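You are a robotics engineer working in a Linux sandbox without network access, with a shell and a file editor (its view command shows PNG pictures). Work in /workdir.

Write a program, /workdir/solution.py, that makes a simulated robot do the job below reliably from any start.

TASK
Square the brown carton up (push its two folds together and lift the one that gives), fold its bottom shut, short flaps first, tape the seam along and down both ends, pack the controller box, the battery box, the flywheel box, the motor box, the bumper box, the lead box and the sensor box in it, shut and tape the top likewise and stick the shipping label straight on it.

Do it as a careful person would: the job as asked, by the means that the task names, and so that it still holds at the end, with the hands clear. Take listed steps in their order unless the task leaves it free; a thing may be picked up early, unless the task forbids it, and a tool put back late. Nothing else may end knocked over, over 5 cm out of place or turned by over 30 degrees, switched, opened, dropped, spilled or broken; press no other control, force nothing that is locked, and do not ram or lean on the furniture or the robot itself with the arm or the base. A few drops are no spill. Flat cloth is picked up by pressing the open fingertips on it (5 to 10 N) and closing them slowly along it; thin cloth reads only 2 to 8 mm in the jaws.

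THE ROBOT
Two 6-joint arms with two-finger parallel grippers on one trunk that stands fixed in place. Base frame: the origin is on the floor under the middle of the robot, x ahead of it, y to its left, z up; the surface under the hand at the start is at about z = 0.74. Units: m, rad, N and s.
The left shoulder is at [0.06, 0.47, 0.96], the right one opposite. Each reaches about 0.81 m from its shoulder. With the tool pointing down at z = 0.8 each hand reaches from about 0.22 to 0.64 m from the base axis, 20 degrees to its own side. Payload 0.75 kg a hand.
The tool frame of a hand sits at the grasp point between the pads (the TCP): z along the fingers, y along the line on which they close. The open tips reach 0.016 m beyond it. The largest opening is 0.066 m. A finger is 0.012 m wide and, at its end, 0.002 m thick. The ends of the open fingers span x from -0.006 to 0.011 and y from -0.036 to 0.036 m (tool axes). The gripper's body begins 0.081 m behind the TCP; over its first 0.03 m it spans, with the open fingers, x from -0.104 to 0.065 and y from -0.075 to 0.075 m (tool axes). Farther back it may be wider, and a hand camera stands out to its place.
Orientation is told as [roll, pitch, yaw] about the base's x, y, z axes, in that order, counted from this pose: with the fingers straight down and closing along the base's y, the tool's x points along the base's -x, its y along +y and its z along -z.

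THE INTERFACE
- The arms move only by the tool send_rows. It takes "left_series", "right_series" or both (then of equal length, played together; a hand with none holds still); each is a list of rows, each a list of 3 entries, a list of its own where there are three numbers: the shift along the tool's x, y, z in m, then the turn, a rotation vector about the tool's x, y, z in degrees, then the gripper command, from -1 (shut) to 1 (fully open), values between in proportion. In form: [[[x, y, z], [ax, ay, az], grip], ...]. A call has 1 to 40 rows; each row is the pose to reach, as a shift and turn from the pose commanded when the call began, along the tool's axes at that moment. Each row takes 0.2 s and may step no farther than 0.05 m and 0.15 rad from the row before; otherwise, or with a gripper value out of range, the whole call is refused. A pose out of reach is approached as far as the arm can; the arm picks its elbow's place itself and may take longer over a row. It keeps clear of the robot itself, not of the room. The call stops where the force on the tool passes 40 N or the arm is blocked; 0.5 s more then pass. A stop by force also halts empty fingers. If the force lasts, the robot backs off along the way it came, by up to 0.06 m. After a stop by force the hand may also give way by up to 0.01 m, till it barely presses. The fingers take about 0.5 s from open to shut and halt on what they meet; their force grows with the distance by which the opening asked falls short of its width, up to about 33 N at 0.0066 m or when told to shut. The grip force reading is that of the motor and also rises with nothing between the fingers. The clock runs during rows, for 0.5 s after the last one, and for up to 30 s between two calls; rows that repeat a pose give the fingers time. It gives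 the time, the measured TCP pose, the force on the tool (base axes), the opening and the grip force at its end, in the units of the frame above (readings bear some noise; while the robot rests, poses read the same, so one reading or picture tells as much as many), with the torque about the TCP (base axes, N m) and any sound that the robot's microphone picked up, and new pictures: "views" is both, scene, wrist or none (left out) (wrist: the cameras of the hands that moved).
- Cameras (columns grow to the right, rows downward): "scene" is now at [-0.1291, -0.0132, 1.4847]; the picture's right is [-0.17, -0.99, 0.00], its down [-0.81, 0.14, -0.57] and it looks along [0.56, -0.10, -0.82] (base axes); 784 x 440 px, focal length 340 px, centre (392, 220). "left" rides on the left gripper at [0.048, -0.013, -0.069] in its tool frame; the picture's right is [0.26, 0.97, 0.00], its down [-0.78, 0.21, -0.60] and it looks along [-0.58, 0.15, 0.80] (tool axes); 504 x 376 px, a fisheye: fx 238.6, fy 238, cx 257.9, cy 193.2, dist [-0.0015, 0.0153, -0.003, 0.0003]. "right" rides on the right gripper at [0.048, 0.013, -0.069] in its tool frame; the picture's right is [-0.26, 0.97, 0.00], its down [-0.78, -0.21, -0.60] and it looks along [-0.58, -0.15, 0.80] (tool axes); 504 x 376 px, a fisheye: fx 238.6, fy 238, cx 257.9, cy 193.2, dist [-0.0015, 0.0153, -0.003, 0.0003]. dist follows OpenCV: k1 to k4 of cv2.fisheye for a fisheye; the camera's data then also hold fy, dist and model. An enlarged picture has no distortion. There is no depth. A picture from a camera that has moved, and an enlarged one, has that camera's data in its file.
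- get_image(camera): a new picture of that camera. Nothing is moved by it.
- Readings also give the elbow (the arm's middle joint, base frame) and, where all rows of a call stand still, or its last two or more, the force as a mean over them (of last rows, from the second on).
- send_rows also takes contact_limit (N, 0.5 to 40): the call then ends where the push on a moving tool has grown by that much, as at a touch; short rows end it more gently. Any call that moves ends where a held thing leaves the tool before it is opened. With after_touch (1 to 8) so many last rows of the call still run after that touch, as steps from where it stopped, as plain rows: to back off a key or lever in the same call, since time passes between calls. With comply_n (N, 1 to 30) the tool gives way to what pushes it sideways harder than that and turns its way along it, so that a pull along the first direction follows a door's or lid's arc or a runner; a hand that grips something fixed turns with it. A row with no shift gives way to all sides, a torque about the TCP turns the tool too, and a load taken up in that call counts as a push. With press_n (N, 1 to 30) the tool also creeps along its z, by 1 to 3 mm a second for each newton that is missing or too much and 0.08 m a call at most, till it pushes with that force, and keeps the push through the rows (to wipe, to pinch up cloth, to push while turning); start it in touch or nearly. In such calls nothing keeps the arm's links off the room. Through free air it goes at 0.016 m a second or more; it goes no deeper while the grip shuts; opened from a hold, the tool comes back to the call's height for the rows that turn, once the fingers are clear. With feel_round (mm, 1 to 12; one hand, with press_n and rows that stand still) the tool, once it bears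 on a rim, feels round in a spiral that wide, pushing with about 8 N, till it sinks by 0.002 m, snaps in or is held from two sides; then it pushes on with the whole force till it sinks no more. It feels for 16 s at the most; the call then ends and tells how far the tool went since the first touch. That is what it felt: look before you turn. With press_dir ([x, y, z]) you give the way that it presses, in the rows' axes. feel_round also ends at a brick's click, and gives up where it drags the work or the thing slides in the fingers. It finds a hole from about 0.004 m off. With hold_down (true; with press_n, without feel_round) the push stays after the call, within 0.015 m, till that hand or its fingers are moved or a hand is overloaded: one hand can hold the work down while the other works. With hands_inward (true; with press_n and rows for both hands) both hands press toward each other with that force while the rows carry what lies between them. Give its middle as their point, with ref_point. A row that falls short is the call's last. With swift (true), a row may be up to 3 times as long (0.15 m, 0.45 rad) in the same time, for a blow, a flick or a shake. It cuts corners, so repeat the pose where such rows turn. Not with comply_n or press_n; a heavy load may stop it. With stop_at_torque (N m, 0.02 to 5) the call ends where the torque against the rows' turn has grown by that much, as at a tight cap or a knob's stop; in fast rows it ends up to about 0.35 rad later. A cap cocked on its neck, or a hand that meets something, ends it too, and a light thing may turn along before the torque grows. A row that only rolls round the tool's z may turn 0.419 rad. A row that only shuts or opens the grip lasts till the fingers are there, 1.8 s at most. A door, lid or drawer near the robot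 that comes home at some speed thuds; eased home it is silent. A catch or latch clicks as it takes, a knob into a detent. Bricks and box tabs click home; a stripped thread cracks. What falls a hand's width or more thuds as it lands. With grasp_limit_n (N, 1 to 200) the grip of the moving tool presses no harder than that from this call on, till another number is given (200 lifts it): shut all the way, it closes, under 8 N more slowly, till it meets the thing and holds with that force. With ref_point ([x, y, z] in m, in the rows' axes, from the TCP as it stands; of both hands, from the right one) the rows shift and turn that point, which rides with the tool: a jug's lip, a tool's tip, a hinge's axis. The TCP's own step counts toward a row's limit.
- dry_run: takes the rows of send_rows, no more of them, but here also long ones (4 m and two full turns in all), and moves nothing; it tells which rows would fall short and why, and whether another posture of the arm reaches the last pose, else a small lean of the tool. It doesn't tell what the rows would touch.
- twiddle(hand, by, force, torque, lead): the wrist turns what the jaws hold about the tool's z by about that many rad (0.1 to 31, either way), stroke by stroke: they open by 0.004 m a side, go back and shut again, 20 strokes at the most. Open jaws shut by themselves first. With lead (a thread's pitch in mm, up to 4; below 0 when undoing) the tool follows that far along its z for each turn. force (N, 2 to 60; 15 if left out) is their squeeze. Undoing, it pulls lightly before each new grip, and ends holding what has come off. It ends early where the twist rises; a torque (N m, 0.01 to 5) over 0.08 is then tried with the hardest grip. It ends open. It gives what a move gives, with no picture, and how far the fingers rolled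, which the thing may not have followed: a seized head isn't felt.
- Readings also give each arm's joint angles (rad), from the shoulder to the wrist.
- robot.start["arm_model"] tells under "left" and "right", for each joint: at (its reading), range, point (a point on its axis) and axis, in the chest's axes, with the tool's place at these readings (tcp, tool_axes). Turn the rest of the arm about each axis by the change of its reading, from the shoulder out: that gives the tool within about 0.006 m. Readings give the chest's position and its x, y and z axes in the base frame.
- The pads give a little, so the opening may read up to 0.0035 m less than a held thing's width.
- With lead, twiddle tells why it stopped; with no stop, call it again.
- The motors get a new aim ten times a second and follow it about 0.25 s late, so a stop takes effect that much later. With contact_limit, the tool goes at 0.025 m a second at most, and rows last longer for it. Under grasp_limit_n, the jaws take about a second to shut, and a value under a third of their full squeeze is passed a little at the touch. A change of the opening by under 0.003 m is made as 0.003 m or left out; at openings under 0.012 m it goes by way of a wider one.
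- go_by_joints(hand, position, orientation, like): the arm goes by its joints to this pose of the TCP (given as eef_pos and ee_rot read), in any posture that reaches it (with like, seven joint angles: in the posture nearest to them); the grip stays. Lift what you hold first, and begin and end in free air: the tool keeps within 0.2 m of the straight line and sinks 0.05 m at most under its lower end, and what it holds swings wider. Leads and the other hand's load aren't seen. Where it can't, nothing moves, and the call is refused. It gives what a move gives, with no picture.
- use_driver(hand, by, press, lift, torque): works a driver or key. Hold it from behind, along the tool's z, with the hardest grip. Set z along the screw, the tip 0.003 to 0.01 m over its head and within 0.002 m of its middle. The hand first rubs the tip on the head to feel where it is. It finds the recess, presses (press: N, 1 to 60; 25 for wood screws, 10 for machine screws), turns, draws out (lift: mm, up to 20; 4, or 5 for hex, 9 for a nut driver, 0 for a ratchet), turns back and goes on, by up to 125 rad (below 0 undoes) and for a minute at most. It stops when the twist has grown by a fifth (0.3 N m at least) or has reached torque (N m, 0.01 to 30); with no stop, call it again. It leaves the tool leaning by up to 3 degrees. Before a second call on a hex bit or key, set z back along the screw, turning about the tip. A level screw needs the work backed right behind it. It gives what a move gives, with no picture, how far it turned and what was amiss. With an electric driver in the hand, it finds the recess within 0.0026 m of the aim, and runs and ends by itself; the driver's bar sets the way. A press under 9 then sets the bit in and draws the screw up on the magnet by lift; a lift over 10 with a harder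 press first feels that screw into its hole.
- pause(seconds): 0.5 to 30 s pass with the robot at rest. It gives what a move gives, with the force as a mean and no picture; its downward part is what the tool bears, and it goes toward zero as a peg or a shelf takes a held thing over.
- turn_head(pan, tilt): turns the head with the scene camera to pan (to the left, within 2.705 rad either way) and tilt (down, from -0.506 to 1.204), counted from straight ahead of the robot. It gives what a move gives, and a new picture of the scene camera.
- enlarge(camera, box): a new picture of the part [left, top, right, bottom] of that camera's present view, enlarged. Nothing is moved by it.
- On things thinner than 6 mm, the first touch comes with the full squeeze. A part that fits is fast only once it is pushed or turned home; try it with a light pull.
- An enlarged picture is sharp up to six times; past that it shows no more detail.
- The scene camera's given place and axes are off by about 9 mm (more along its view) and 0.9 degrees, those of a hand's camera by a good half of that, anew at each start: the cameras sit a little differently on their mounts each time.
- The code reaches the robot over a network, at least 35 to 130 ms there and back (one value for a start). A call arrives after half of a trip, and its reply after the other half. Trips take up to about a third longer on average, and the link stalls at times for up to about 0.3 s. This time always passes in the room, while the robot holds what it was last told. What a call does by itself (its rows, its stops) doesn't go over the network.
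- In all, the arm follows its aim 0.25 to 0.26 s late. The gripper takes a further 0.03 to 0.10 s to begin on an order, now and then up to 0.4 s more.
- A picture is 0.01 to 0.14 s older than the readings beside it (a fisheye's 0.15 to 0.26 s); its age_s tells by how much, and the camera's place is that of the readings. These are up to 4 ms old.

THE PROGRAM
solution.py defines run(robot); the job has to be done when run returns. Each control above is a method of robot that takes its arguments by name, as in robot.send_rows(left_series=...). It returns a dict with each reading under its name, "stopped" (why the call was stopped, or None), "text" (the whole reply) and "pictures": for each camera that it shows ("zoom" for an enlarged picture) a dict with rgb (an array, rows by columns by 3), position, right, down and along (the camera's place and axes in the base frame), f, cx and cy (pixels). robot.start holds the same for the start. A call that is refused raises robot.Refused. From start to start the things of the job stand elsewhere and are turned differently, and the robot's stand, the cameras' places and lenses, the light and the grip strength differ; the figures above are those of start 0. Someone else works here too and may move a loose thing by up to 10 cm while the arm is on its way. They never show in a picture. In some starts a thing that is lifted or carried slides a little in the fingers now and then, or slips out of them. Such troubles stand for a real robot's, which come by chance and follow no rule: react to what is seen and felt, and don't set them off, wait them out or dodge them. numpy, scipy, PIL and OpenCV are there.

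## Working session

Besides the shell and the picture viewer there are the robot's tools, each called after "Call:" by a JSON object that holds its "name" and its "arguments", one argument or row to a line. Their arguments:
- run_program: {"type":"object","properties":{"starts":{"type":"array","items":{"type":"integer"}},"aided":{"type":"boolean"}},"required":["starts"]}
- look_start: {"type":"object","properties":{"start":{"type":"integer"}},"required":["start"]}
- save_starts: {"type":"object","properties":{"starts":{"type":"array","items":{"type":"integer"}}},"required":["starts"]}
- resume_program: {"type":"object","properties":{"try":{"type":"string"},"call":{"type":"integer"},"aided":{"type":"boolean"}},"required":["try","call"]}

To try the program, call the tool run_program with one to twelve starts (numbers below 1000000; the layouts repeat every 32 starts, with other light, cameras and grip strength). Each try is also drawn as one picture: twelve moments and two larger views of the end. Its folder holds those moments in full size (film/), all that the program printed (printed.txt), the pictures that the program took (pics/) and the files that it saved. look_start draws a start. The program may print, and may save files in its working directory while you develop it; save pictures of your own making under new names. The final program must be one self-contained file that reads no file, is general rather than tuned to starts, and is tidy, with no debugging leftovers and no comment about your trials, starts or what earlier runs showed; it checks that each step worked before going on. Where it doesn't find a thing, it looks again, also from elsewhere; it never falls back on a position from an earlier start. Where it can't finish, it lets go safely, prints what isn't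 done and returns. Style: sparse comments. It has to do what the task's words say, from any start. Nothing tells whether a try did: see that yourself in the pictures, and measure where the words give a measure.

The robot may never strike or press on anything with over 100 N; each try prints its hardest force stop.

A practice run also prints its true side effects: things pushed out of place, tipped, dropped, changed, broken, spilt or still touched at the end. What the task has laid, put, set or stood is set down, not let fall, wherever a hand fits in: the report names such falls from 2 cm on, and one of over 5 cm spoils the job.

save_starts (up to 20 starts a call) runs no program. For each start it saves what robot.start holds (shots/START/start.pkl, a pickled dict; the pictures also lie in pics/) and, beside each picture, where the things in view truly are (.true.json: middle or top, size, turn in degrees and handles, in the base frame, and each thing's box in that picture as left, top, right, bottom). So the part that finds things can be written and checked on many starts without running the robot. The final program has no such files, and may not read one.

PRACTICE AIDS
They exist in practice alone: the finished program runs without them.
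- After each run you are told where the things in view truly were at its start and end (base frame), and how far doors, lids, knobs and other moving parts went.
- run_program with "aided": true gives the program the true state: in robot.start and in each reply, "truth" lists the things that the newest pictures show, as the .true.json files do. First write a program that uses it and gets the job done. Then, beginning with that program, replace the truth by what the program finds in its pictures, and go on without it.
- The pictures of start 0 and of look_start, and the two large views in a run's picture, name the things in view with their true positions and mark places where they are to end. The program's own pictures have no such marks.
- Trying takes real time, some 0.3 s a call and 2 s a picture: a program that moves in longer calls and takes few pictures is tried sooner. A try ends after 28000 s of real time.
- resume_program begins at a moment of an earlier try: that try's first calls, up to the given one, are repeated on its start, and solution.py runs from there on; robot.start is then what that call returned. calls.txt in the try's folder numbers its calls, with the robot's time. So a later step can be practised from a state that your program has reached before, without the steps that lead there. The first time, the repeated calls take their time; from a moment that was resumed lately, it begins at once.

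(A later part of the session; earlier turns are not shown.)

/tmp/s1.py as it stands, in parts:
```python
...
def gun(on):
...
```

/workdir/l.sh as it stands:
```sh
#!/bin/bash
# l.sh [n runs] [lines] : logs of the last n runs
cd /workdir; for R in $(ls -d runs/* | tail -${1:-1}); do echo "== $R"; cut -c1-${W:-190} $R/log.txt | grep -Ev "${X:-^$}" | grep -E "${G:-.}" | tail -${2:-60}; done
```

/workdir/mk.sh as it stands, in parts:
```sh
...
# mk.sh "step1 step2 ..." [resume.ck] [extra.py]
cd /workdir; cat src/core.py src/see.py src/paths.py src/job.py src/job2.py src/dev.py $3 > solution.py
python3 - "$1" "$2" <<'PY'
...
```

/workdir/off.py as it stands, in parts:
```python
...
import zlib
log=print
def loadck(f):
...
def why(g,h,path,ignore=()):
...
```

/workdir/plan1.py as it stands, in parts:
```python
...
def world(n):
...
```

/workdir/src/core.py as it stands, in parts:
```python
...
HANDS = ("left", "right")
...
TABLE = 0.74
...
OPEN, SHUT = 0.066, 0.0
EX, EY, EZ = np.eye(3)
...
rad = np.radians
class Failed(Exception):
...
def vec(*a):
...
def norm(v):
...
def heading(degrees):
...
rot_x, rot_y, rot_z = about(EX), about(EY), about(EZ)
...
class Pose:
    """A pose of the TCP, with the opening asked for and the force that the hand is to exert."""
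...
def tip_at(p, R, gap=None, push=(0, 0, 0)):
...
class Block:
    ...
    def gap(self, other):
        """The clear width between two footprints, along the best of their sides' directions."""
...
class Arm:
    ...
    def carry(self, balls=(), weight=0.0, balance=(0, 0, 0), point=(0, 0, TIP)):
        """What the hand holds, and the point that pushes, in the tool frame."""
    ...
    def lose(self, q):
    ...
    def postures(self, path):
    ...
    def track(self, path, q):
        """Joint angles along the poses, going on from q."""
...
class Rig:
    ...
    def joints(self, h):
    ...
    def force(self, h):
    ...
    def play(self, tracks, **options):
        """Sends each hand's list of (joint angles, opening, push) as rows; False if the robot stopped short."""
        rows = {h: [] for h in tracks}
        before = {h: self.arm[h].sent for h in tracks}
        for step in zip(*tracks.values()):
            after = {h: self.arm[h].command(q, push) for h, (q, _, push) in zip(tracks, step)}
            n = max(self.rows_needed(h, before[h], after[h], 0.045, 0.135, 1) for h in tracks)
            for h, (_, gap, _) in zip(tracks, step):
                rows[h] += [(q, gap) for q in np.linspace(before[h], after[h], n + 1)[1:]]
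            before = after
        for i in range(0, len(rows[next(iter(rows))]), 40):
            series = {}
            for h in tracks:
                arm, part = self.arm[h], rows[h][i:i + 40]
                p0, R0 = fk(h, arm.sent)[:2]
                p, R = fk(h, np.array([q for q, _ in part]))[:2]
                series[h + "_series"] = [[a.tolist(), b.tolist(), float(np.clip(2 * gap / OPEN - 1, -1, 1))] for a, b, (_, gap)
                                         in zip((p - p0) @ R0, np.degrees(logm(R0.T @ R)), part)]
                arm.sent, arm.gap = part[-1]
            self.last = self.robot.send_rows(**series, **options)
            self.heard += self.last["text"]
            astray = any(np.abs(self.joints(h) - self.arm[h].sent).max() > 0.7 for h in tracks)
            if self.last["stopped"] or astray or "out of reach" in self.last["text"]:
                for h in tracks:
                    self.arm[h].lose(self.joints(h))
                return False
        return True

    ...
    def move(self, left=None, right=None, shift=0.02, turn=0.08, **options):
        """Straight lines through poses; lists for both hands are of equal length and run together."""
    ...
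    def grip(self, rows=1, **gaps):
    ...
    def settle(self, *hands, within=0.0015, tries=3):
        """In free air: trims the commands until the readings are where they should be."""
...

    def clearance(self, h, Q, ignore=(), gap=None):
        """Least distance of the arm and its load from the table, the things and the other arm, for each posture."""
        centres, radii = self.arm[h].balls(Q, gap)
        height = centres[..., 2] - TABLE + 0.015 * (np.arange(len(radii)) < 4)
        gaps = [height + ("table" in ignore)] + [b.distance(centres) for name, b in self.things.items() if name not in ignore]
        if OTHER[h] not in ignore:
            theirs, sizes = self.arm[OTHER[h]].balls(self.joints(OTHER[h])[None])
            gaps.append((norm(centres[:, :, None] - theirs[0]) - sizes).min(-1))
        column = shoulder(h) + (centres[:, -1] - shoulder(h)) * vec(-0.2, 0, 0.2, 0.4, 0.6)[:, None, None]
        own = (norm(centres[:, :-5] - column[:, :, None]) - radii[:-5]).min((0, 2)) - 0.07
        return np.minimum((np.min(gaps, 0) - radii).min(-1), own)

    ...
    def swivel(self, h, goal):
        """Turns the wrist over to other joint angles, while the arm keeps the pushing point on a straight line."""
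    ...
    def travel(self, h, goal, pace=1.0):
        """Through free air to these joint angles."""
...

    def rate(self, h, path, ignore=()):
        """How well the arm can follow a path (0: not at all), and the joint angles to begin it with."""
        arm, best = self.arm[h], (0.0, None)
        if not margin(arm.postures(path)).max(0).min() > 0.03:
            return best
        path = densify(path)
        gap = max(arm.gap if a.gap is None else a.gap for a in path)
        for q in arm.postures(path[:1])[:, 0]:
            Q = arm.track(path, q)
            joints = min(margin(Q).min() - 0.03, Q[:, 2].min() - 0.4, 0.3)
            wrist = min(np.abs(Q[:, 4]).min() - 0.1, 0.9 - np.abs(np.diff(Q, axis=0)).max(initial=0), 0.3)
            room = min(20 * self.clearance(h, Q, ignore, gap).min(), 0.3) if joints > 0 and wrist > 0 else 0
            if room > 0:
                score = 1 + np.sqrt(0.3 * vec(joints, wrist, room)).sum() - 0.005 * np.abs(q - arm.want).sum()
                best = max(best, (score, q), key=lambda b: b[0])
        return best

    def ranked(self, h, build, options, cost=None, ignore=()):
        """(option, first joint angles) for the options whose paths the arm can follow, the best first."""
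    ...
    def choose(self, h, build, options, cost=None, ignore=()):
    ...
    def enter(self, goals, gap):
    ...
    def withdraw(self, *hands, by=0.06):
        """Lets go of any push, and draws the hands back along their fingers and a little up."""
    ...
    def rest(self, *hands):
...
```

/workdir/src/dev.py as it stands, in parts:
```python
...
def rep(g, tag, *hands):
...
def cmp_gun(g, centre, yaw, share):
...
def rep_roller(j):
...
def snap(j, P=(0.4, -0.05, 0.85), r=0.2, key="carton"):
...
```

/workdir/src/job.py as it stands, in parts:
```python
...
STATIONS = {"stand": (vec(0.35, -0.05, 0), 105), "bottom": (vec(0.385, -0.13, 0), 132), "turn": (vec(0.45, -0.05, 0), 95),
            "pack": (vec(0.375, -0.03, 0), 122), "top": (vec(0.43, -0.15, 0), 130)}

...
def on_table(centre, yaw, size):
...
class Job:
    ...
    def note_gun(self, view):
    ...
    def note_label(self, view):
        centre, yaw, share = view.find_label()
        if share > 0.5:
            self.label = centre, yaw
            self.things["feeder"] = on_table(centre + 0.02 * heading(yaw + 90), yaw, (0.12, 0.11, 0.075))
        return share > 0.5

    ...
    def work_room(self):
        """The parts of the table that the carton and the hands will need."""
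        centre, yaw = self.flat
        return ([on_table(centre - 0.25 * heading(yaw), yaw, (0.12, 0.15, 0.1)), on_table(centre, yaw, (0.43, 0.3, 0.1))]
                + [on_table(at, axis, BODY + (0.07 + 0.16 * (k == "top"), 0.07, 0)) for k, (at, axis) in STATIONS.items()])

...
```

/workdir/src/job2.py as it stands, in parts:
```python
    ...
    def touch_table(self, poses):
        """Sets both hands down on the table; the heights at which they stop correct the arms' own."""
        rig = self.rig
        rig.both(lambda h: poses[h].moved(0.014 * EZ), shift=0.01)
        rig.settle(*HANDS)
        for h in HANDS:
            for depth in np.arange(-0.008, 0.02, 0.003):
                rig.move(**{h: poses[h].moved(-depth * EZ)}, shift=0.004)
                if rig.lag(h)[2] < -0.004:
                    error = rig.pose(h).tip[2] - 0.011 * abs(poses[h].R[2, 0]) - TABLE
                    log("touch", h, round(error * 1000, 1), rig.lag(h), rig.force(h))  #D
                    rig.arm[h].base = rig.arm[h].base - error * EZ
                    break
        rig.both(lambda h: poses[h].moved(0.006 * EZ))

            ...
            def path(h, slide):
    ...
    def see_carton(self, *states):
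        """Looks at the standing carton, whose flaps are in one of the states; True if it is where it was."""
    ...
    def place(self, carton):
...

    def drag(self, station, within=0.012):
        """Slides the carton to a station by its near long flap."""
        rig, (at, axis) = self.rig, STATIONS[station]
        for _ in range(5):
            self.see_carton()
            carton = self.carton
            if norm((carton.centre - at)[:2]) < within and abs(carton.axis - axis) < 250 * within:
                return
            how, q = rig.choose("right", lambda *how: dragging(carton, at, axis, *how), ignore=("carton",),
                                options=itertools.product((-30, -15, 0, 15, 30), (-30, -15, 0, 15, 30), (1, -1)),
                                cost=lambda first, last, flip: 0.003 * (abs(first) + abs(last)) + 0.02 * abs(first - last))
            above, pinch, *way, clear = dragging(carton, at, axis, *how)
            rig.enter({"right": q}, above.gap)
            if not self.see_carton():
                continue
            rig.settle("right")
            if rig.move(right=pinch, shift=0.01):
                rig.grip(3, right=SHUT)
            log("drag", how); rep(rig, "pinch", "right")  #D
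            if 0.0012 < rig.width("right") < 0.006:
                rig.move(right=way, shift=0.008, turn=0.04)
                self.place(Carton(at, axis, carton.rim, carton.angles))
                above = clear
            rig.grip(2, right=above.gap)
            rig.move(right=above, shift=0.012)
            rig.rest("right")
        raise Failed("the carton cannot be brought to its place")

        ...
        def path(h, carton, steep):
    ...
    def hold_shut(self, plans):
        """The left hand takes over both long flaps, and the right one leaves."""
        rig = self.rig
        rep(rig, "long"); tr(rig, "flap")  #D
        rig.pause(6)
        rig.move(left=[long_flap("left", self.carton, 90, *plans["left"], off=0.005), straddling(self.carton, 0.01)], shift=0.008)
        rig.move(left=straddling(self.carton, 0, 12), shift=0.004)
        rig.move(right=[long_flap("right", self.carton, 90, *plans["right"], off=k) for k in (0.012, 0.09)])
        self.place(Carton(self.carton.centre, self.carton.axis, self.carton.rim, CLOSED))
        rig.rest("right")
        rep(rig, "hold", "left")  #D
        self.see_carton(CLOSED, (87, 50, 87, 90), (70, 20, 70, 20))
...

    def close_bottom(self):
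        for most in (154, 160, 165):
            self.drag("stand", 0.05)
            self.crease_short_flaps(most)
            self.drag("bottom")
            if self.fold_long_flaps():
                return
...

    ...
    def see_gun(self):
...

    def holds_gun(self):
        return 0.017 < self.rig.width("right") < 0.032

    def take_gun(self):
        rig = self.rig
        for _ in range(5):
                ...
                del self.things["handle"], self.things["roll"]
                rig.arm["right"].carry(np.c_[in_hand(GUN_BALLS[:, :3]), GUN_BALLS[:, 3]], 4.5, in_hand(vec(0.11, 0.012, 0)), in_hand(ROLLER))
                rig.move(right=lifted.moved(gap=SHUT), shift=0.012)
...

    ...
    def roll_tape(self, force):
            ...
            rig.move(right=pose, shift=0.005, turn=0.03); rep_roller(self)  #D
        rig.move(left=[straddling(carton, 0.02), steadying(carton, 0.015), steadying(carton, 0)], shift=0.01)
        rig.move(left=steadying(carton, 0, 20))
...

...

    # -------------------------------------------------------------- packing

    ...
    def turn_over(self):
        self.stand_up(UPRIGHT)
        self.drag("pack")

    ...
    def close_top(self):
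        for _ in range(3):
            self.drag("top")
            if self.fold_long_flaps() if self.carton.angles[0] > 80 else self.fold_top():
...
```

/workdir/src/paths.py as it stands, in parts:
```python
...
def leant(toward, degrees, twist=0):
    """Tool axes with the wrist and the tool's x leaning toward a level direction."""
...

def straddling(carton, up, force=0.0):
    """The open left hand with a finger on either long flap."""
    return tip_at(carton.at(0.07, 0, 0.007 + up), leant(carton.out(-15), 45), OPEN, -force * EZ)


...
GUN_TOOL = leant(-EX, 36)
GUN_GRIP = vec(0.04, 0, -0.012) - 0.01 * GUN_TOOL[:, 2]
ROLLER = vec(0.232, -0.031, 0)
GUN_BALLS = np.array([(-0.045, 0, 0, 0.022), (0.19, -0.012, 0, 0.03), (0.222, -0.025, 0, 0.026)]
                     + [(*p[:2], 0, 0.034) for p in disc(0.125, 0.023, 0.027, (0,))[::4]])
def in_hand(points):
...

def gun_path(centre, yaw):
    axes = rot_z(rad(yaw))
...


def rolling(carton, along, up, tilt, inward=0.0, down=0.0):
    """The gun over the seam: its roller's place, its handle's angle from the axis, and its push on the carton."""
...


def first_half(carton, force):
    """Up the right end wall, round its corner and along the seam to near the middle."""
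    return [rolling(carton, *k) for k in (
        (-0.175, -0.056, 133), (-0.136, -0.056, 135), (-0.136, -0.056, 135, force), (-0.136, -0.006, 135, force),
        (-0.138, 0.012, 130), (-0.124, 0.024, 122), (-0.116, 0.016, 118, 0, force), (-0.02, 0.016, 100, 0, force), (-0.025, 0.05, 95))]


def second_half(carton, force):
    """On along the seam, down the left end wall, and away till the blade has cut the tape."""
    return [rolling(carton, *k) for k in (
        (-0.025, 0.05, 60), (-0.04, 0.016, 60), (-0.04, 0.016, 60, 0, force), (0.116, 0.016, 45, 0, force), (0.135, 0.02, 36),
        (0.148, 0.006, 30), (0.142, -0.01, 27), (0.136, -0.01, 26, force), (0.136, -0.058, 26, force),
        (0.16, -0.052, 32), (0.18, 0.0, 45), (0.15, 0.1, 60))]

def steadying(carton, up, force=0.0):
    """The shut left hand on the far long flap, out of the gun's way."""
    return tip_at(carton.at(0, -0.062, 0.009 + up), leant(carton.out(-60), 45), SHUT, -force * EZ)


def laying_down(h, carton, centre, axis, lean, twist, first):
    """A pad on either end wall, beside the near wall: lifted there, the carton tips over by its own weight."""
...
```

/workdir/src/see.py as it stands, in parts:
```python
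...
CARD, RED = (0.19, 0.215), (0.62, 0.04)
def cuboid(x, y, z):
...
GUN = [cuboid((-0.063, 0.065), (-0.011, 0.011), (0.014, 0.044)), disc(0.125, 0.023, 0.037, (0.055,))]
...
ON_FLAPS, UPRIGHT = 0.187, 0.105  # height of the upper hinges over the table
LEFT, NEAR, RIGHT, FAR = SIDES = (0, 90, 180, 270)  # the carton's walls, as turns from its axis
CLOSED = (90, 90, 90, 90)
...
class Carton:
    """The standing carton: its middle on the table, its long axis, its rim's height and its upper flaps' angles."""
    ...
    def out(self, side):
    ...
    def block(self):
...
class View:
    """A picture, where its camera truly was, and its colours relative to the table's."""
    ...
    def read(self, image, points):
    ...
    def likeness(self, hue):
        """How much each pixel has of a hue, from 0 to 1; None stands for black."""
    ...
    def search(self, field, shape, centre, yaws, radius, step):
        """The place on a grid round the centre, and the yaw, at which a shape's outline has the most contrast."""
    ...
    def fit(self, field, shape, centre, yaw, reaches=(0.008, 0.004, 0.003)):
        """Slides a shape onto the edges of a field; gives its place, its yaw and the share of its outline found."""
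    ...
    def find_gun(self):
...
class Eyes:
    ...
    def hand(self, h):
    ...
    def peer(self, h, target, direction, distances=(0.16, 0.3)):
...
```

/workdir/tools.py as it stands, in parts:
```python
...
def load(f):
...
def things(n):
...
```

```bash
cd /workdir && python3 - <<'E'
s=open('src/job.py').read()
s=s.replace('''"pack": (vec(0.375, -0.03, 0), 122), "top": (vec(0.43, -0.15, 0), 130)}''','''"pack": (vec(0.375, -0.03, 0), 122), "top": (vec(0.365, -0.165, 0), 129)}''')
s=s.replace('''BODY + (0.07 + 0.16 * (k == "top"), 0.07, 0)) for k, (at, axis) in STATIONS.items()])''','''BODY + (0.07, 0.07, 0)) for at, axis in STATIONS.values()])''')
s=s.replace('''on_table(centre + 0.02 * heading(yaw + 90), yaw, (0.12, 0.11, 0.075))''','''on_table(centre + 0.013 * heading(yaw + 90), yaw, (0.12, 0.14, 0.075))''')
open('src/job.py','w').write(s)
s=open('src/paths.py').read()
s=s.replace("(-0.175, -0.056, 133), (-0.136, -0.056, 135)","(-0.165, 0.0, 128), (-0.158, -0.056, 133), (-0.136, -0.056, 135)")
s=s.replace("tip_at(carton.at(0, -0.062, 0.009 + up), leant(carton.out(-60), 45), SHUT","tip_at(carton.at(0.03, -0.062, 0.009 + up), leant(carton.out(-50), 47), SHUT")
open('src/paths.py','w').write(s)
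E
cat > /tmp/s4.py <<'E'
exec(open('/tmp/s1.py').read().split("for axis")[0])
for key,rim in(('bottom',ON_FLAPS),('top',UPRIGHT)):
  at,axis=STATIONS[key]
  for d,da in (((0,0,0),0),((.012,0,0),0),((-.012,0,0),0),((0,.012,0),0),((0,-.012,0),0),((0,0,0),3),((0,0,0),-3)):
    c=Carton(at+d,axis+da,rim); gun(1); f,s=first_half(c,8),second_half(c,8)
    o=[why(g,'right',f).split('|')[1],why(g,'right',s).split('|')[0]]; gun(0)
    o+=[f"{g.rate('left',[straddling(c,0,22),straddling(c,.02),steadying(c,.015),steadying(c,0,20)],('right',))[0]:.2f}"]
    print(key,*o)
for n in range(16):
    st=pickle.load(open(f'shots/{n}/start.pkl','rb')); v=View(st['pictures']['scene']); c,yaw,sh=v.find_gun(); print(n,None if c is None else c[:2],round(yaw),round(sh,2),end='; ')
E
python3 /tmp/s4.py; ./mk.sh "pack close_top tape" runs/077_start0/pack.ck
```

```text
bottom  m0.18(j3@20/21) el1.36 w0.61@18 c108@5 m0.36(j5@28/29) el0.90 w0.79@3 c47@20  1.89
bottom  m0.20(j3@20/21) el1.29 w0.62@18 c108@4 m0.35(j5@0/29) el0.90 w0.76@3 c59@20  1.89
bottom  m0.15(j3@20/21) el1.42 w0.60@18 c108@4 m0.38(j5@28/29) el0.91 w0.81@3 c35@20  1.88
bottom  m0.14(j3@20/21) el1.36 w0.60@18 c108@4 m0.34(j5@28/29) el0.81 w0.80@3 c47@20  1.88
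bottom  m0.21(j3@20/21) el1.35 w0.63@18 c108@4 m0.37(j5@0/29) el0.99 w0.77@3 c47@20  1.89
bottom  m0.26(j3@20/21) el1.24 w0.65@18 c108@4 m0.32(j5@0/29) el1.02 w0.73@3 c37@20  1.89
bottom  m0.09(j3@20/21) el1.46 w0.58@18 c108@5 m0.35(j5@28/29) el0.77 w0.84@3 c58@20  1.89
top  m0.29(j3@20/21) el1.67 w0.38@18 c26@5 m0.38(j1@18/29) el1.20 w0.72@3 c12@18  1.79
top  m0.32(j3@20/21) el1.62 w0.40@18 c26@5 m0.38(j1@18/29) el1.21 w0.69@3 c12@18  1.79
top  m0.24(j3@20/21) el1.73 w0.37@18 c26@4 m0.37(j1@18/29) el1.19 w0.75@3 c4@20  1.78
top  m0.23(j3@20/21) el1.68 w0.36@18 c26@5 m0.34(j1@18/29) el1.12 w0.74@3 c12@18  1.77
top  m0.34(j3@20/21) el1.66 w0.41@18 c26@5 m0.41(j1@18/29) el1.28 w0.71@3 c12@18  1.79
top  m0.41(j3@20/21) el1.58 w0.44@18 c26@5 m0.43(j1@18/29) el1.32 w0.66@3 c6@20  1.80
top  m0.15(j3@20/21) el1.76 w0.33@18 c26@4 m0.32(j1@18/29) el1.07 w0.78@3 c12@18  1.78
0 [ 0.36  -0.418] -10 0.41; 1 [ 0.346 -0.489] 1 0.41; 2 [ 0.354 -0.455] 10 0.47; 3 [ 0.356 -0.424] -1 0.54; 4 [ 0.365 -0.513] 11 0.45; 5 [ 0.322 -0.464] 18 0.42; 6 [ 0.4   -0.406] -1 0.51; 7 [ 0.395 -0.374] 6 0.46; 8 [ 0.402 -0.561] -4 0.43; 9 [ 0.369 -0.323] -13 0.32; 10 [ 0.387 -0.521] -9 0.58; 11 [ 0.336 -0.437] 4 0.47; 12 [ 0.363 -0.462] 19 0.57; 13 [ 0.397 -0.438] -10 0.54; 14 [ 0.361 -0.569] 26 0.5; 15 [ 0.367 -0.451] 7 0.63; resume 077_start0 at call 536
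```

```bash
cd /workdir && python3 - <<'E'
s=open('src/core.py').read()
s=s.replace('''    def rate(self, h, path, ignore=()):
        """How well''','''    def rate(self, h, path, ignore=(), wrists=(0, 1)):
        """How well''').replace("for q in arm.postures(path[:1])[:, 0]:\n            Q = arm.track(path, q)\n            joints","for q in arm.postures(path[:1])[wrists, 0]:\n            Q = arm.track(path, q)\n            joints")
open('src/core.py','w').write(s)
s=open('src/paths.py').read()
s=s.replace('''def gun_path(centre, yaw):''','''GUN_LOAD = np.c_[in_hand(GUN_BALLS[:, :3]), GUN_BALLS[:, 3]], 4.5, in_hand(vec(0.11, 0.012, 0)), in_hand(ROLLER)


def gun_path(centre, yaw):''')
s=s.replace('''def laying_down(''','''def making_way(carton):
    return [straddling(carton, 0.02), steadying(carton, 0.015), steadying(carton, 0)]


def laying_down(''')
open('src/paths.py','w').write(s)
s=open('src/job2.py').read()
s=s.replace('''    def drag(self, station, within=0.012):
        """Slides the carton to a station by its near long flap."""
        rig, (at, axis) = self.rig, STATIONS[station]''','''    def drag(self, at, axis, within=0.012):
        """Slides the carton along by its near long flap."""
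        rig = self.rig''')
s=s.replace('self.drag("stand", 0.05)','self.drag(*STATIONS["stand"], 0.05)').replace('self.drag("bottom")','self.drag(*self.taping_station("bottom"))').replace('self.drag("pack")','self.drag(*STATIONS["pack"])').replace('self.drag("top")','self.drag(*self.taping_station("top"))')
s=s.replace('''rig.arm["right"].carry(np.c_[in_hand(GUN_BALLS[:, :3]), GUN_BALLS[:, 3]], 4.5, in_hand(vec(0.11, 0.012, 0)), in_hand(ROLLER))''','''rig.arm["right"].carry(*GUN_LOAD)''')
s=s.replace('''    def holds_gun(self):''','''    def can_tape(self, carton):
        rig, arm = self.rig, self.rig.arm["right"]
        self.things["carton"] = block = carton.block()
        if any(block.gap(thing) < 0.02 for name, thing in self.things.items() if name in ("handle", "roll", "feeder")):
            return False
        scores = [rig.rate("right", gun_path(*self.gun), ("handle", "roll", "table", "left")),
                  rig.rate("left", [straddling(carton, 0)] + making_way(carton), ("carton", "right"))]
        arm.carry(*GUN_LOAD)
        scores += [rig.rate("right", half(carton, 8), ("carton", "handle", "roll", "left"), [wrist])
                   for half, wrist in ((first_half, 1), (second_half, 0))]
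        arm.carry()
        return min(score for score, _ in scores) > 1.65

    def taping_station(self, name):
        """The place nearest to the usual one where the carton can be taped, with the gun and the feeder where they are."""
        self.see_gun()
        (at, axis), offs = STATIONS[name], cuboid(range(-2, 5), range(-2, 7), range(-2, 4))
        cartons = (Carton(at + 0.013 * off, axis + 3 * off[2], self.carton.rim, CLOSED) for off in sorted(offs, key=norm))
        found = next(filter(self.can_tape, cartons), None)
        self.place(self.carton)
        if found is None:
            raise Failed("there is no room for taping the carton")
        log("station", found.centre, found.axis)  #D
        return found.centre, found.axis

    def holds_gun(self):''')
s=s.replace("rig.move(left=[straddling(carton, 0.02), steadying(carton, 0.015), steadying(carton, 0)], shift=0.01)","rig.move(left=making_way(carton), shift=0.01)")
open('src/job2.py','w').write(s)
E
cat > /tmp/s5.py <<'E'
exec(open('off.py').read())
for n in range(16):
    j=world(n); st=pickle.load(open(f'shots/{n}/start.pkl','rb')); v=View(st['pictures']['scene']); c,yaw,sh=v.find_gun()
    for k in list(j.things):
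        if k not in('deck','mast'): del j.things[k]
    j.note_gun(types.SimpleNamespace(find_gun=lambda:(c,yaw,1))); t=things(n)['shipping label']; j.note_label(types.SimpleNamespace(find_label=lambda:(vec(*t['centre'][:2],TABLE),t['yaw'],1)))
    j.see_gun=lambda:1; o=[]; t0=time.time()
    for name,rim in(('bottom',ON_FLAPS),('top',UPRIGHT)):
        j.carton=Carton((.4,0),100,rim)
        try: a,b=j.taping_station(name); o.append(f"{a[:2]} {b:.0f}")
        except Failed: o.append('none')
    print(n,*o,round(time.time()-t0,1))
E
sed -i 's/^log=print/log=lambda *a: None/' off.py; python3 /tmp/s5.py; ./mk.sh "pack close_top tape" runs/077_start0/pack.ck
```

```text
0 [ 0.385 -0.13 ] 132 [ 0.365 -0.165] 129 0.0
1 none none 6.6
2 none none 6.5
3 [ 0.385 -0.13 ] 132 [ 0.365 -0.165] 129 0.0
4 [ 0.385 -0.13 ] 132 [ 0.365 -0.165] 129 0.0
5 [ 0.385 -0.13 ] 132 [ 0.365 -0.165] 129 0.0
6 [ 0.385 -0.13 ] 132 [ 0.352 -0.165] 129 0.0
7 [ 0.385 -0.13 ] 132 [ 0.391 -0.139] 129 1.0
8 [ 0.385 -0.13 ] 132 [ 0.365 -0.165] 129 0.0
9 [ 0.385 -0.117] 135 [ 0.391 -0.126] 135 0.7
10 none none 6.2
11 none none 6.2
12 [ 0.385 -0.13 ] 132 [ 0.365 -0.165] 129 0.0
13 [ 0.385 -0.13 ] 132 [ 0.365 -0.165] 129 0.0
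14 [ 0.385 -0.13 ] 132 [ 0.365 -0.165] 129 0.0
15 none none 6.2
resume 077_start0 at call 536
```

```bash
cd /workdir && cat > /tmp/s6.py <<'E'
exec(open('off.py').read())
for n in (0,1,2,10,11,15,8,14):
    j=world(n); st=pickle.load(open(f'shots/{n}/start.pkl','rb')); v=View(st['pictures']['scene']); c,yaw,sh=v.find_gun()
    for k in list(j.things):
        if k not in('deck','mast'): del j.things[k]
    print(n,c[:2],round(yaw),why(j.rig,'right',gun_path(c,yaw),('table',)), np.degrees(j.rig.arm['right'].postures(gun_path(c,yaw)[2:3])[0,0]).round())
E
python3 /tmp/s6.py
```

```text
0 [ 0.36  -0.418] -10 m0.15(j5@6/11) el2.47 w0.27@3 c88@6 | m0.54(j2@7/11) el2.47 w0.27@3 c88@6 [  17.   21.  147. -142.   25.  167.]
1 [ 0.346 -0.489] 1 m-0.05(j5@6/11) el2.54 w0.07@2 c75@6 | m0.17(j3@0/11) el2.54 w0.07@2 c75@6 [  -6.   19.  152.  171.   27. -178.]
2 [ 0.354 -0.455] 10 m-0.02(j5@6/11) el2.52 w0.10@9 c83@6 | m0.26(j3@0/11) el2.52 w0.10@9 c83@6 [   0.   20.  150.  167.   26. -176.]
10 [ 0.387 -0.521] -9 m0.61(j2@7/11) el2.40 w0.01@9 c110@6 | m-0.20(j3@3/11) el2.40 w0.01@9 c110@6 [  -9.   22.  143. -179.   21.  179.]
11 [ 0.336 -0.437] 4 m-0.47(j5@10/11) el2.57 w0.04@2 c67@6 | m0.07(j3@0/11) el2.57 w0.04@2 c67@6 [   8.   19.  153. -175.   28.  179.]
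15 [ 0.367 -0.451] 7 m0.26(j3@10/11) el2.48 w0.05@9 c94@6 | m-2.88(j3@10/11) el2.48 w0.05@9 c94@6 [   2.   21.  147.  173.   24. -178.]
8 [ 0.402 -0.561] -4 m0.16(j5@6/11) el2.32 w0.14@3 c121@6 | m0.38(j3@0/11) el2.32 w0.14@3 c121@6 [ -18.   24.  137.  153.   18. -166.]
14 [ 0.361 -0.569] 26 m0.45(j5@6/11) el2.35 w0.51@5 c94@6 | m0.67(j2@7/11) el2.35 w0.51@5 c94@6 [ -31.   23.  139.   98.   30. -149.]
```

Call:
{"name": "resume_program", "arguments": {
  "try": "077_start0",
  "call": 536,
  "aided": true
}}

```text
start 0: the program ran to its end; ended at 1410 s after 118 calls; force stops 1, the hardest at 40 N; side effects: sp carton back is still touched; picture: runs/080_start0/film.png
truly, at the start (base frame, m): controller box middle [0.504, 0.351, 0.752], turned -90.0 degrees; brown carton inside top [0.357, -0.026, 0.828], turned -94.0 degrees; battery box middle [0.346, 0.275, 0.756], turned 169.0 degrees; flywheel box middle [0.573, -0.086, 0.75], turned 89.0 degrees; motor box middle [0.469, 0.225, 0.759], turned -131.0 degrees; bumper box middle [0.613, 0.326, 0.754], turned -10.0 degrees; lead box middle [0.589, -0.2, 0.753], turned 131.0 degrees; sensor box middle [0.63, 0.07, 0.751], turned 156.0 degrees; shipping label middle [0.682, -0.331, 0.815], turned -88.0 degrees; brown carton front bottom flap middle [0.308, -0.022, 0.742], turned to 0.0 degrees (shut 90.0, open 0.0); brown carton back bottom flap middle [0.295, -0.191, 0.752], turned to 0.0 degrees (shut 90.0, open 0.0); brown carton left bottom flap middle [0.315, 0.013, 0.749], turned to 0.0 degrees (shut 90.0, open 0.0); brown carton back wall middle [0.388, -0.199, 0.752], turned to 178.0 degrees (shut 90.0, open 0.0); brown carton left wall middle [0.404, 0.006, 0.749], turned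 to 2.0 degrees (shut 90.0, open 0.0); brown carton left top flap middle [0.494, -0.001, 0.749], turned to 0.0 degrees (shut 90.0, open 0.0); brown carton front top flap middle [0.495, -0.037, 0.742], turned to 0.0 degrees (shut 90.0, open 0.0)
truly, at the end (base frame, m): brown carton middle [0.379, -0.087, 0.792], turned -46.0 degrees; shipping label middle [0.682, -0.331, 0.815], turned -88.0 degrees; red tape gun middle [0.464, -0.426, 0.769], turned -9.0 degrees; brown carton right top flap middle [0.372, -0.207, 0.839], turned to 89.7 degrees (shut 90.0, open 0.0); brown carton right wall middle [0.403, -0.237, 0.792], turned to 87.9 degrees (shut 90.0, open 0.0); brown carton back top flap middle [0.289, -0.181, 0.844], turned to 89.2 degrees (shut 90.0, open 0.0)
truly, parts that move: brown carton front bottom flap turns from 90 (shut) to 0 (open) degrees: 0 at the start, 0 to 90.1 on the way, 89.9 at the end; brown carton back bottom flap turns from 90 (shut) to 0 (open) degrees: 0 at the start, 0 to 90 on the way, 90 at the end; brown carton left bottom flap turns from 90 (shut) to 0 (open) degrees: 0 at the start, 0 to 89.8 on the way, 89.7 at the end; brown carton back wall turns from 90 (shut) to 0 (open) degrees: 178 at the start, 92 to 178 on the way, 92.1 at the end; brown carton left wall turns from 90 (shut) to 0 (open) degrees: 2 at the start, 2 to 88 on the way, 87.9 at the end; brown carton left top flap turns from 90 (shut) to 0 (open) degrees: 0 at the start, 0 to 103.6 on the way, 89.7 at the end; brown carton front top flap turns from 90 (shut) to 0 (open) degrees: 0 at the start, -0.6 to 90.3 on the way, 89.5 at the end; brown carton back top flap turns from 90 (shut) to 0 (open) degrees: -0.3 at the start, -0.7 to 90.3 on the way, 89.2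 at the end
```

```bash
cd /workdir && W=150 X="carton \[|  flap" ./l.sh 1 45
```

```text
== runs/080_start0
station [ 0.365 -0.165  0.74 ] 129.0
drag (0, 0, 1)
pinch #545 t=1166 r tip[ 0.298 -0.079  0.893] e[ 0. -2. -2.] r[-0. -0.  0.] F[0. 2. 6.] w2.5
agree 1.7 {'left': (30, 41), 'right': (30, 49)}
wedge #559 t=1202 l tip[ 0.307 -0.101  0.842] e[ 0. -1.  7.] r[-1. -0. -0.] F[ 1. -2.  6.] w0.0
wedge #559 t=1202 r tip[ 0.366 -0.159  0.818] e[-1.  0.  1.] r[-0. -0.  0.] F[-0.  1.  4.] w65.7
   T back t=0; front t=-1; left t=104; right t=102
far #568 t=1217 l tip[ 0.361 -0.103  0.881] e[12.  5. 10.] r[-1. -1.  1.] F[4. 5. 7.] w0.0
far #568 t=1217 r tip[ 0.363 -0.161  0.814] e[-3. -2. -3.] r[-0.  0.  0.] F[-2. -2.  4.] w65.1
   T back t=0; front t=54; left t=103; right t=104
long #585 t=1239 l tip[ 0.348 -0.114  0.853] e[ 2. -3. 16.] r[-1. -0.  0.] F[ 1.  1. 13.] w0.0
long #585 t=1239 r tip[ 0.339 -0.164  0.852] e[5. 4. 9.] r[ 1. -1. -0.] F[-1. -1.  9.] w38.9
   T back b=90; back t=90; front b=90; front t=90; left b=90; left t=90; right b=90; right t=90
hold #590 t=1257 l tip[ 0.313 -0.108  0.852] e[-2.  3.  0.] r[ 1.  0. -0.] F[-3. 11. 26.] w65.7
CK close_top #591 t=1257
   gun share 0.82 (array([7., 0.]), 2)
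gun #600 t=1270 r tip[ 0.423 -0.436  0.753] e[ 4. -1.  1.] r[ 0. -1. -0.] F[-1. -1.  1.] w21.8
  #606 aim[-158.   -0.  -56.] read[-157.    3.  -59.] true[-159.    1.  -53.] psi133 F[ 1.  2. -3.] w21.7  []
   #607 send_rows STOP stopped in row 4 (left hand): the force on the tool passed its limit at 40 N (the readings are from after the stop); the
  #607 aim[-141.    4.  -63.] read[-141.    4.  -63.] true[-144.    2.  -57.] psi134 F[ 2.  1. -3.] w21.7  ['heard: rip']
  #608 aim[-125.    0.  -56.] read[-127.   -3.  -48.] true[-142.   -1.  -57.] psi129 F[-10.  -2.  -5.] w22.9  []
  #609 aim[-125.   -0.   -6.] read[-126.   -2.   -3.] true[-144.   -2.  -15.] psi127 F[-5. -1. -7.] w23.1 rip ['heard: snap, rip, rip']
  #610 aim[-138.   -0.   12.] read[-142.   -2.   20.] true[-147.    0.   21.] psi129 F[-1. -0. -7.] w21.8  []
  #611 aim[-124.    0.   24.] read[-129.   -2.   30.] true[-133.    1.   32.] psi120 F[-4. -3. -5.] w21.8  []
  #612 aim[-116.   -0.    5.] read[-129.   -1.   10.] true[-131.    4.   13.] psi116 F[-7. -2.  3.] w21.7  ['heard: rip']
  #613 aim[-20.  -0.   5.] read[-22.  -1.   8.] true[-19.   4.  14.] psi101 F[-2. -3.  2.] w21.7  ['heard: rip']
steady #615 t=1314 l tip[ 0.385 -0.103  0.877] e[11.  3. 23.] r[-3. -0.  0.] F[ 0. -0.  1.] w0.0
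swivel [30. 30. 30. 30. 30. 31. 31. 32.]
  #618 aim[-40.   0.  16.] read[-40.  -4.  26.] true[-33.   3.  29.] psi62 F[ 1. -0. -2.] w21.7  []
  #619 aim[-40.   0.   5.] read[-42.  -5.  12.] true[-34.   2.  15.] psi61 F[2. 1. 5.] w21.7  ['heard: rip']
  #621 aim[116.   0.   5.] read[112.  -4.  10.] true[117.   1.  15.] psi45 F[-3.  2.  1.] w21.7 ripripripriprip ['heard: rip, rip, rip, rip, rip, rip'
  #622 aim[135.   0.  20.] read[136.  -5.  27.] true[143.   1.  30.] psi37 F[-2.  1. -3.] w21.7  []
  #623 aim[148.  -0.   6.] read[148.  -6.  13.] true[154.   1.  16.] psi31 F[-5.  2. -3.] w21.7  []
  #624 aim[142.   0. -10.] read[138.  -9.  11.] true[146.  -0.  14.] psi26 F[-1.  1.  3.] w21.7  ['heard: rip']
  #625 aim[125.   0. -10.] read[108.  -7.  10.] true[115.  -3.  14.] psi23 F[ 4. -2.  0.] w21.7  ['heard: rip']
  #626 aim[125.  -0. -58.] read[103. -11. -25.] true[95. -6. 15.] psi8 F[ 2. -1.  6.] w25.0  ['heard: rip']
  #627 aim[160.  -0. -52.] read[153. -11. -28.] true[137.  -1.  14.] psi17 F[-2.  0.  1.] w25.5  ['heard: rip']
  #628 aim[180.   0.   0.] read[180.  -4.   3.] true[190.   2.   3.] psi48 F[ 5. -3. -4.] w21.8  ['heard: rip']
   #629 send_rows: heard: snap
  #629 aim[150.  -0. 100.] read[153.  -2. 104.] true[161.   5. 107.] psi63 F[ 1. -1. -5.] w21.8  ['heard: snap']
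   #633 go_by_joints REFUSED it found no way there; nothing moved
   jump [  49.   -2.  114.   37.   23. -122.] [  31.   -4.  128.   83.    4. -115.]
   T red tape gun:[0.464, -0.426, 0.769] y-9.0 t0
CK tape #653 t=1410
DONE
```

```bash
cd /workdir && python3 - <<'E'
s=open('src/core.py').read()
s=s.replace('''                for h in tracks:
                    self.arm[h].lose(self.joints(h))
                return False
        return True
''','''                for h in HANDS:
                    if h in tracks or f"{h} hand" in (self.last["stopped"] or ""):
                        self.arm[h].lose(self.joints(h))
                return False
        return True
''')
s=s.replace('''    def clearance(self, h, Q''','''    def bear(self, h, pose, reading):
        """Presses down at a pose, harder and harder, till the force reads that much."""
        for push in np.arange(4, reading + 1, 2.5):
            if not self.move(**{h: pose.moved(push=-push * EZ)}, shift=0.004):
                return False
            if norm(self.force(h)) > reading:
                break
        return True

    def clearance(self, h, Q''')
open('src/core.py','w').write(s)
s=open('src/paths.py').read()
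s=s.replace('''def straddling(carton, up, force=0.0):''','''def straddling(carton, up=0.0):''').replace("leant(carton.out(-15), 45), OPEN, -force * EZ)","leant(carton.out(-15), 45), OPEN)")
s=s.replace('''def steadying(carton, up, force=0.0):''','''def steadying(carton, up=0.0):''').replace("leant(carton.out(-50), 47), SHUT, -force * EZ)","leant(carton.out(-50), 47), SHUT)").replace("steadying(carton, 0)]","steadying(carton)]")
a=s.index("def gun_path("); b=s.index("def rolling(")
s=s[:a]+'''def gun_path(centre, yaw, raised):
    """Down to the lying gun and up again; with the nose raised over the table, the wrist stays bent."""
    axes = rot_z(rad(yaw))
    return [Pose(centre + (0.029 + up) * EZ + axes @ GUN_GRIP, axes @ rot_y(-rad(raised) * up / 0.12) @ GUN_TOOL, 0.056)
            for up in (0.15, 0.045, 0.02, 0, 0.12)]


'''+s[b:]
s=s.replace("(-0.138, 0.012, 130), (-0.124, 0.024, 122), (-0.116, 0.016, 118, 0, force)","(-0.142, 0.012, 130), (-0.124, 0.026, 122), (-0.114, 0.016, 118, 0, force)")
s=s.replace('''(0.135, 0.02, 36),
        (0.148, 0.006, 30), (0.142, -0.01, 27), (0.136, -0.01, 26, force)''','''(0.138, 0.022, 36),
        (0.156, 0.008, 30), (0.152, -0.014, 27), (0.136, -0.012, 26, force)''')
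open('src/paths.py','w').write(s)
s=open('src/job2.py').read()
s=s.replace("rig.move(left=straddling(self.carton, 0, 12), shift=0.004)",'rig.bear("left", straddling(self.carton), 12)')
s=s.replace('''scores = [rig.rate("right", gun_path(*self.gun), ("handle", "roll", "table", "left")),
                  rig.rate("left", [straddling(carton, 0)] + making_way(carton), ("carton", "right"))]''','''scores = [rig.rate("left", [straddling(carton)] + making_way(carton), ("carton", "right"))]''')
s=s.replace("return min(score for score, _ in scores) > 1.65","return min(score for score, _ in scores) > 1.65 and bool(self.gun_ways())")
a=s.index("    def take_gun(self):"); b=s.index("    # -------------------------------------------------------------- packing")
s=s[:a]+'''    def gun_ways(self):
        return self.rig.ranked("right", lambda raised: gun_path(*self.gun, raised), [(0,), (10,), (20,), (30,)],
                               lambda raised: 0.002 * raised, ("handle", "roll", "table", "left"))

    def take_gun(self):
        rig = self.rig
        for _ in range(5):
            self.see_gun()
            ways = self.gun_ways()
            if not ways:
                break
            (raised,), q = ways[0]
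            rig.enter({"right": q}, 0.056)
            view = self.eyes.hand("right")
            red = view.likeness(RED)
            centre, yaw, share = view.fit(red, GUN, *view.search(red, GUN, self.gun[0], self.gun[1] + np.arange(-8, 9, 4), 0.02, 0.004))
            cmp_gun(rig, centre, yaw, share)  #D
            if share < 0.3:
                rig.rest("right")
                continue
            start, above, _, grasp, lifted = gun_path(centre, yaw, raised)
            rig.move(right=above)
            rig.settle("right")
            if rig.move(right=grasp, shift=0.008):
                rig.grip(3, right=SHUT)
            rep(rig, "gun", "right")  #D
            if self.holds_gun():
                self.gun = centre, yaw
                del self.things["handle"], self.things["roll"]
                rig.arm["right"].carry(*GUN_LOAD)
                rig.move(right=lifted.moved(gap=SHUT), shift=0.012)
                return
            rig.move(right=[grasp, start])
        raise Failed("the tape gun cannot be taken up")

    def put_gun(self):
        rig = self.rig
        (raised,), q = rig.choose("right", lambda raised: gun_path(*self.gun, raised)[::-1], [(0,), (10,), (20,), (30,)],
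                                  lambda raised: 0.002 * raised, ("table", "left"))
        start, above, near, grasp, _ = gun_path(*self.gun, raised)
        rig.travel("right", q, pace=0.7)
        rig.move(right=near.moved(gap=SHUT), shift=0.012)
        rig.settle("right")
        rig.move(right=grasp.moved(0.001 * EZ, SHUT), shift=0.004)
        rig.arm["right"].carry()
        rig.grip(2, right=SHUT)
        rig.grip(3, right=grasp.gap)
        rig.move(right=[above, start], shift=0.012)
        self.see_gun()
        rig.rest("right")

    def roll_along(self, poses):
        for pose in poses:
            moved = self.rig.move(right=pose, shift=0.005, turn=0.03)
            rep_roller(self)  #D
            if not (moved and self.holds_gun()):
                return False
        return True

    def roll_tape(self, force):
        """One strip over the seam and both ends; the wrist has to turn over half way."""
        rig, arm = self.rig, self.rig.arm["right"]
        rig.bear("left", straddling(self.carton), 23)
        rep(rig, "hold", "left")  #D
        first = first_half(self.carton, force)
        rig.travel("right", arm.postures(first[:1])[1, 0], pace=0.7)
        rig.settle("right")
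        self.eyes.hand("right")  #D
        if not self.roll_along(first[1:-1]):
            return False
        rig.move(left=making_way(self.carton), shift=0.01)
        rig.bear("left", steadying(self.carton), 20)
        rep(rig, "steady", "left")  #D
        rig.move(right=first[-1], shift=0.008)
        self.see_carton()
        second = second_half(self.carton, force)
        return rig.swivel("right", arm.postures(second[:1])[0, 0]) and self.roll_along(second[1:])

    def tape(self):
        self.take_gun()
        self.roll_tape(8)
        self.rig.withdraw("left")
        self.rig.rest("left")
        self.put_gun()
        self.eyes.peer("right", self.carton.at(-0.124, 0, -0.02), self.carton.out(LEFT) - 0.8 * EZ)
        self.rig.rest("right")
        snap(self, self.carton.at(), 0.17, "tape"); self.see_carton()  #D

'''+s[b:]
open('src/job2.py','w').write(s)
E
python3 /tmp/s5.py | tr '\n' ';'; ./mk.sh "close_top tape" runs/080_start0/close_top.ck
```

```text
0 [ 0.385 -0.13 ] 132 [ 0.365 -0.165] 129 0.0;1 [ 0.385 -0.13 ] 132 [ 0.365 -0.165] 129 0.0;2 [ 0.385 -0.13 ] 132 [ 0.365 -0.165] 129 0.0;3 [ 0.385 -0.13 ] 132 [ 0.365 -0.165] 129 0.0;4 [ 0.385 -0.13 ] 132 [ 0.365 -0.165] 129 0.0;5 [ 0.385 -0.13 ] 132 [ 0.365 -0.165] 129 0.0;6 [ 0.385 -0.13 ] 132 [ 0.365 -0.165] 129 0.0;7 [ 0.385 -0.13 ] 132 [ 0.378 -0.152] 132 0.4;8 [ 0.385 -0.13 ] 132 [ 0.365 -0.165] 129 0.0;9 [ 0.385 -0.117] 132 [ 0.391 -0.126] 135 0.5;10 [ 0.385 -0.13 ] 132 [ 0.365 -0.165] 129 0.0;11 [ 0.385 -0.13 ] 132 [ 0.365 -0.165] 129 0.0;12 [ 0.385 -0.13 ] 132 [ 0.365 -0.165] 129 0.0;13 [ 0.385 -0.13 ] 132 [ 0.365 -0.165] 129 0.1;14 [ 0.385 -0.13 ] 132 [ 0.365 -0.165] 129 0.0;15 [ 0.385 -0.13 ] 132 [ 0.365 -0.165] 129 0.0;resume 080_start0 at call 591
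```

Call:
{"name": "resume_program", "arguments": {
  "try": "080_start0",
  "call": 591,
  "aided": true
}}

```text
start 0: the program ran to its end; ended at 1379 s after 66 calls; force stops 3, the hardest at 46 N; side effects: sp carton left is still touched; picture: runs/081_start0/film.png
truly, at the start (base frame, m): controller box middle [0.504, 0.351, 0.752], turned -90.0 degrees; brown carton inside top [0.357, -0.026, 0.828], turned -94.0 degrees; battery box middle [0.346, 0.275, 0.756], turned 169.0 degrees; flywheel box middle [0.573, -0.086, 0.75], turned 89.0 degrees; motor box middle [0.469, 0.225, 0.759], turned -131.0 degrees; bumper box middle [0.613, 0.326, 0.754], turned -10.0 degrees; lead box middle [0.589, -0.2, 0.753], turned 131.0 degrees; sensor box middle [0.63, 0.07, 0.751], turned 156.0 degrees; shipping label middle [0.682, -0.331, 0.815], turned -88.0 degrees; brown carton front bottom flap middle [0.308, -0.022, 0.742], turned to 0.0 degrees (shut 90.0, open 0.0); brown carton back bottom flap middle [0.295, -0.191, 0.752], turned to 0.0 degrees (shut 90.0, open 0.0); brown carton left bottom flap middle [0.315, 0.013, 0.749], turned to 0.0 degrees (shut 90.0, open 0.0); brown carton back wall middle [0.388, -0.199, 0.752], turned to 178.0 degrees (shut 90.0, open 0.0); brown carton left wall middle [0.404, 0.006, 0.749], turned to 2.0 degrees (shut 90.0, open 0.0); brown carton left top flap middle [0.494, -0.001, 0.749], turned to 0.0 degrees (shut 90.0, open 0.0); brown carton front top flap middle [0.495, -0.037, 0.742], turned to 0.0 degrees (shut 90.0, open 0.0)
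truly, at the end (base frame, m): brown carton middle [0.341, -0.001, 0.792], turned -19.0 degrees; sensor box middle [0.309, -0.082, 0.812], turned -107.0 degrees; shipping label middle [0.682, -0.331, 0.815], turned -88.0 degrees; red tape gun middle [0.465, -0.432, 0.769], turned -2.0 degrees
truly, parts that move: brown carton front bottom flap turns from 90 (shut) to 0 (open) degrees: 0 at the start, 0 to 90 on the way, 90 at the end; brown carton back bottom flap turns from 90 (shut) to 0 (open) degrees: 0 at the start, 0 to 0 on the way, 0 at the end; brown carton left bottom flap turns from 90 (shut) to 0 (open) degrees: 0 at the start, 0 to 89.8 on the way, 89.7 at the end; brown carton back wall turns from 90 (shut) to 0 (open) degrees: 178 at the start, 92 to 178 on the way, 92 at the end; brown carton left wall turns from 90 (shut) to 0 (open) degrees: 2 at the start, 2 to 88 on the way, 88 at the end; brown carton left top flap turns from 90 (shut) to 0 (open) degrees: 0 at the start, 0 to 103.6 on the way, 89.7 at the end; brown carton front top flap turns from 90 (shut) to 0 (open) degrees: 0 at the start, -0.6 to 90.3 on the way, 89 at the end; brown carton back top flap turns from 90 (shut) to 0 (open) degrees: -0.3 at the start, -0.7 to 90.3 on the way, 89.5 at the end
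```

```bash
cd /workdir && W=150 X="  flap" ./l.sh 1 45; R=$(ls -d runs/*|tail -1); python3 mont.py pics/m.png 3 520 $(ls $R/pics/*.png | tail -7 | head -6)
```

```text
== runs/081_start0
   gun share 0.45 (array([40., 89.]), -42)
   #598 send_rows STOP stopped in row 1 (right hand): the force on the tool passed its limit at 45 N (the readings are from after the stop); th
   #599 send_rows STOP stopped in row 7 (right hand): the force on the tool passed its limit at 41 N (the readings are from after the stop); th
gun #599 t=1268 r tip[ 0.451 -0.376  0.813] e[0. 0. 0.] r[0. 0. 0.] F[-4. -1. 13.] w55.8
   #600 send_rows STOP stopped in row 4 (right hand): the force on the tool passed its limit at 46 N (the readings are from after the stop); th
   gun share 0.47 (array([  9., -12.]), 8)
gun #616 t=1288 r tip[ 0.424 -0.442  0.754] e[3. 2. 2.] r[ 0. -1.  0.] F[-1.  0.  1.] w21.8
hold #625 t=1298 l tip[ 0.304 -0.115  0.856] e[4. 3. 4.] r[ 1. -0. -0.] F[ 0. -3.  8.] w65.5
  #630 aim[-158.   -0.  -56.] read[-156.    4.  -59.] true[-159.    1.  -53.] psi133 F[ 3.  1. -3.] w21.7  []
  #631 aim[-136.   -0.  -56.] read[-147.    0.  -61.] true[-151.    1.  -58.] psi133 F[-8. -2. -6.] w21.7  []
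  #632 aim[-125.    0.  -56.] read[-131.   -0.  -60.] true[-146.   -4.  -72.] psi128 F[-13.  -3.  -5.] w23.1  ['heard: rip']
  #633 aim[-125.   -0.   -6.] read[-128.    3.  -16.] true[-148.   -4.  -31.] psi126 F[-6. -2. -8.] w23.7 rip ['heard: rip, snap, rip']
  #634 aim[-142.   -0.   12.] read[-143.    3.    7.] true[-153.   -7.    1.] psi126 F[-1. -0. -6.] w22.4  []
  #635 aim[-124.    0.   26.] read[-125.    3.   21.] true[-136.   -6.   15.] psi118 F[-3. -2. -4.] w22.4  []
  #636 aim[-114.   -0.    5.] read[-128.    7.  -10.] true[-141.   -5.  -15.] psi111 F[-7. -3. -4.] w22.7  ['heard: rip']
   #637 send_rows STOP stopped in row 29 (right hand): the arm was blocked; the commanded pose is now the measured one
  #637 aim[-102.   12.  -20.] read[-102.   12.  -20.] true[-143.   -0.  -23.] psi79 F[-4.  1. -4.] w25.7  ['heard: rip']
   #640 send_rows: heard: snap
   T red tape gun:[0.465, -0.432, 0.769] y-2.0 t0
   carton [ 0.316 -0.081] 161 (90, 90, 90, 90) share 0.73 err [3. 2.] 0 tilt None bb90 bt90 bw92 fb90 ft89 lb90 lt90 lw88 rb90 rt90 rw88
CK tape #657 t=1379
DONE
```

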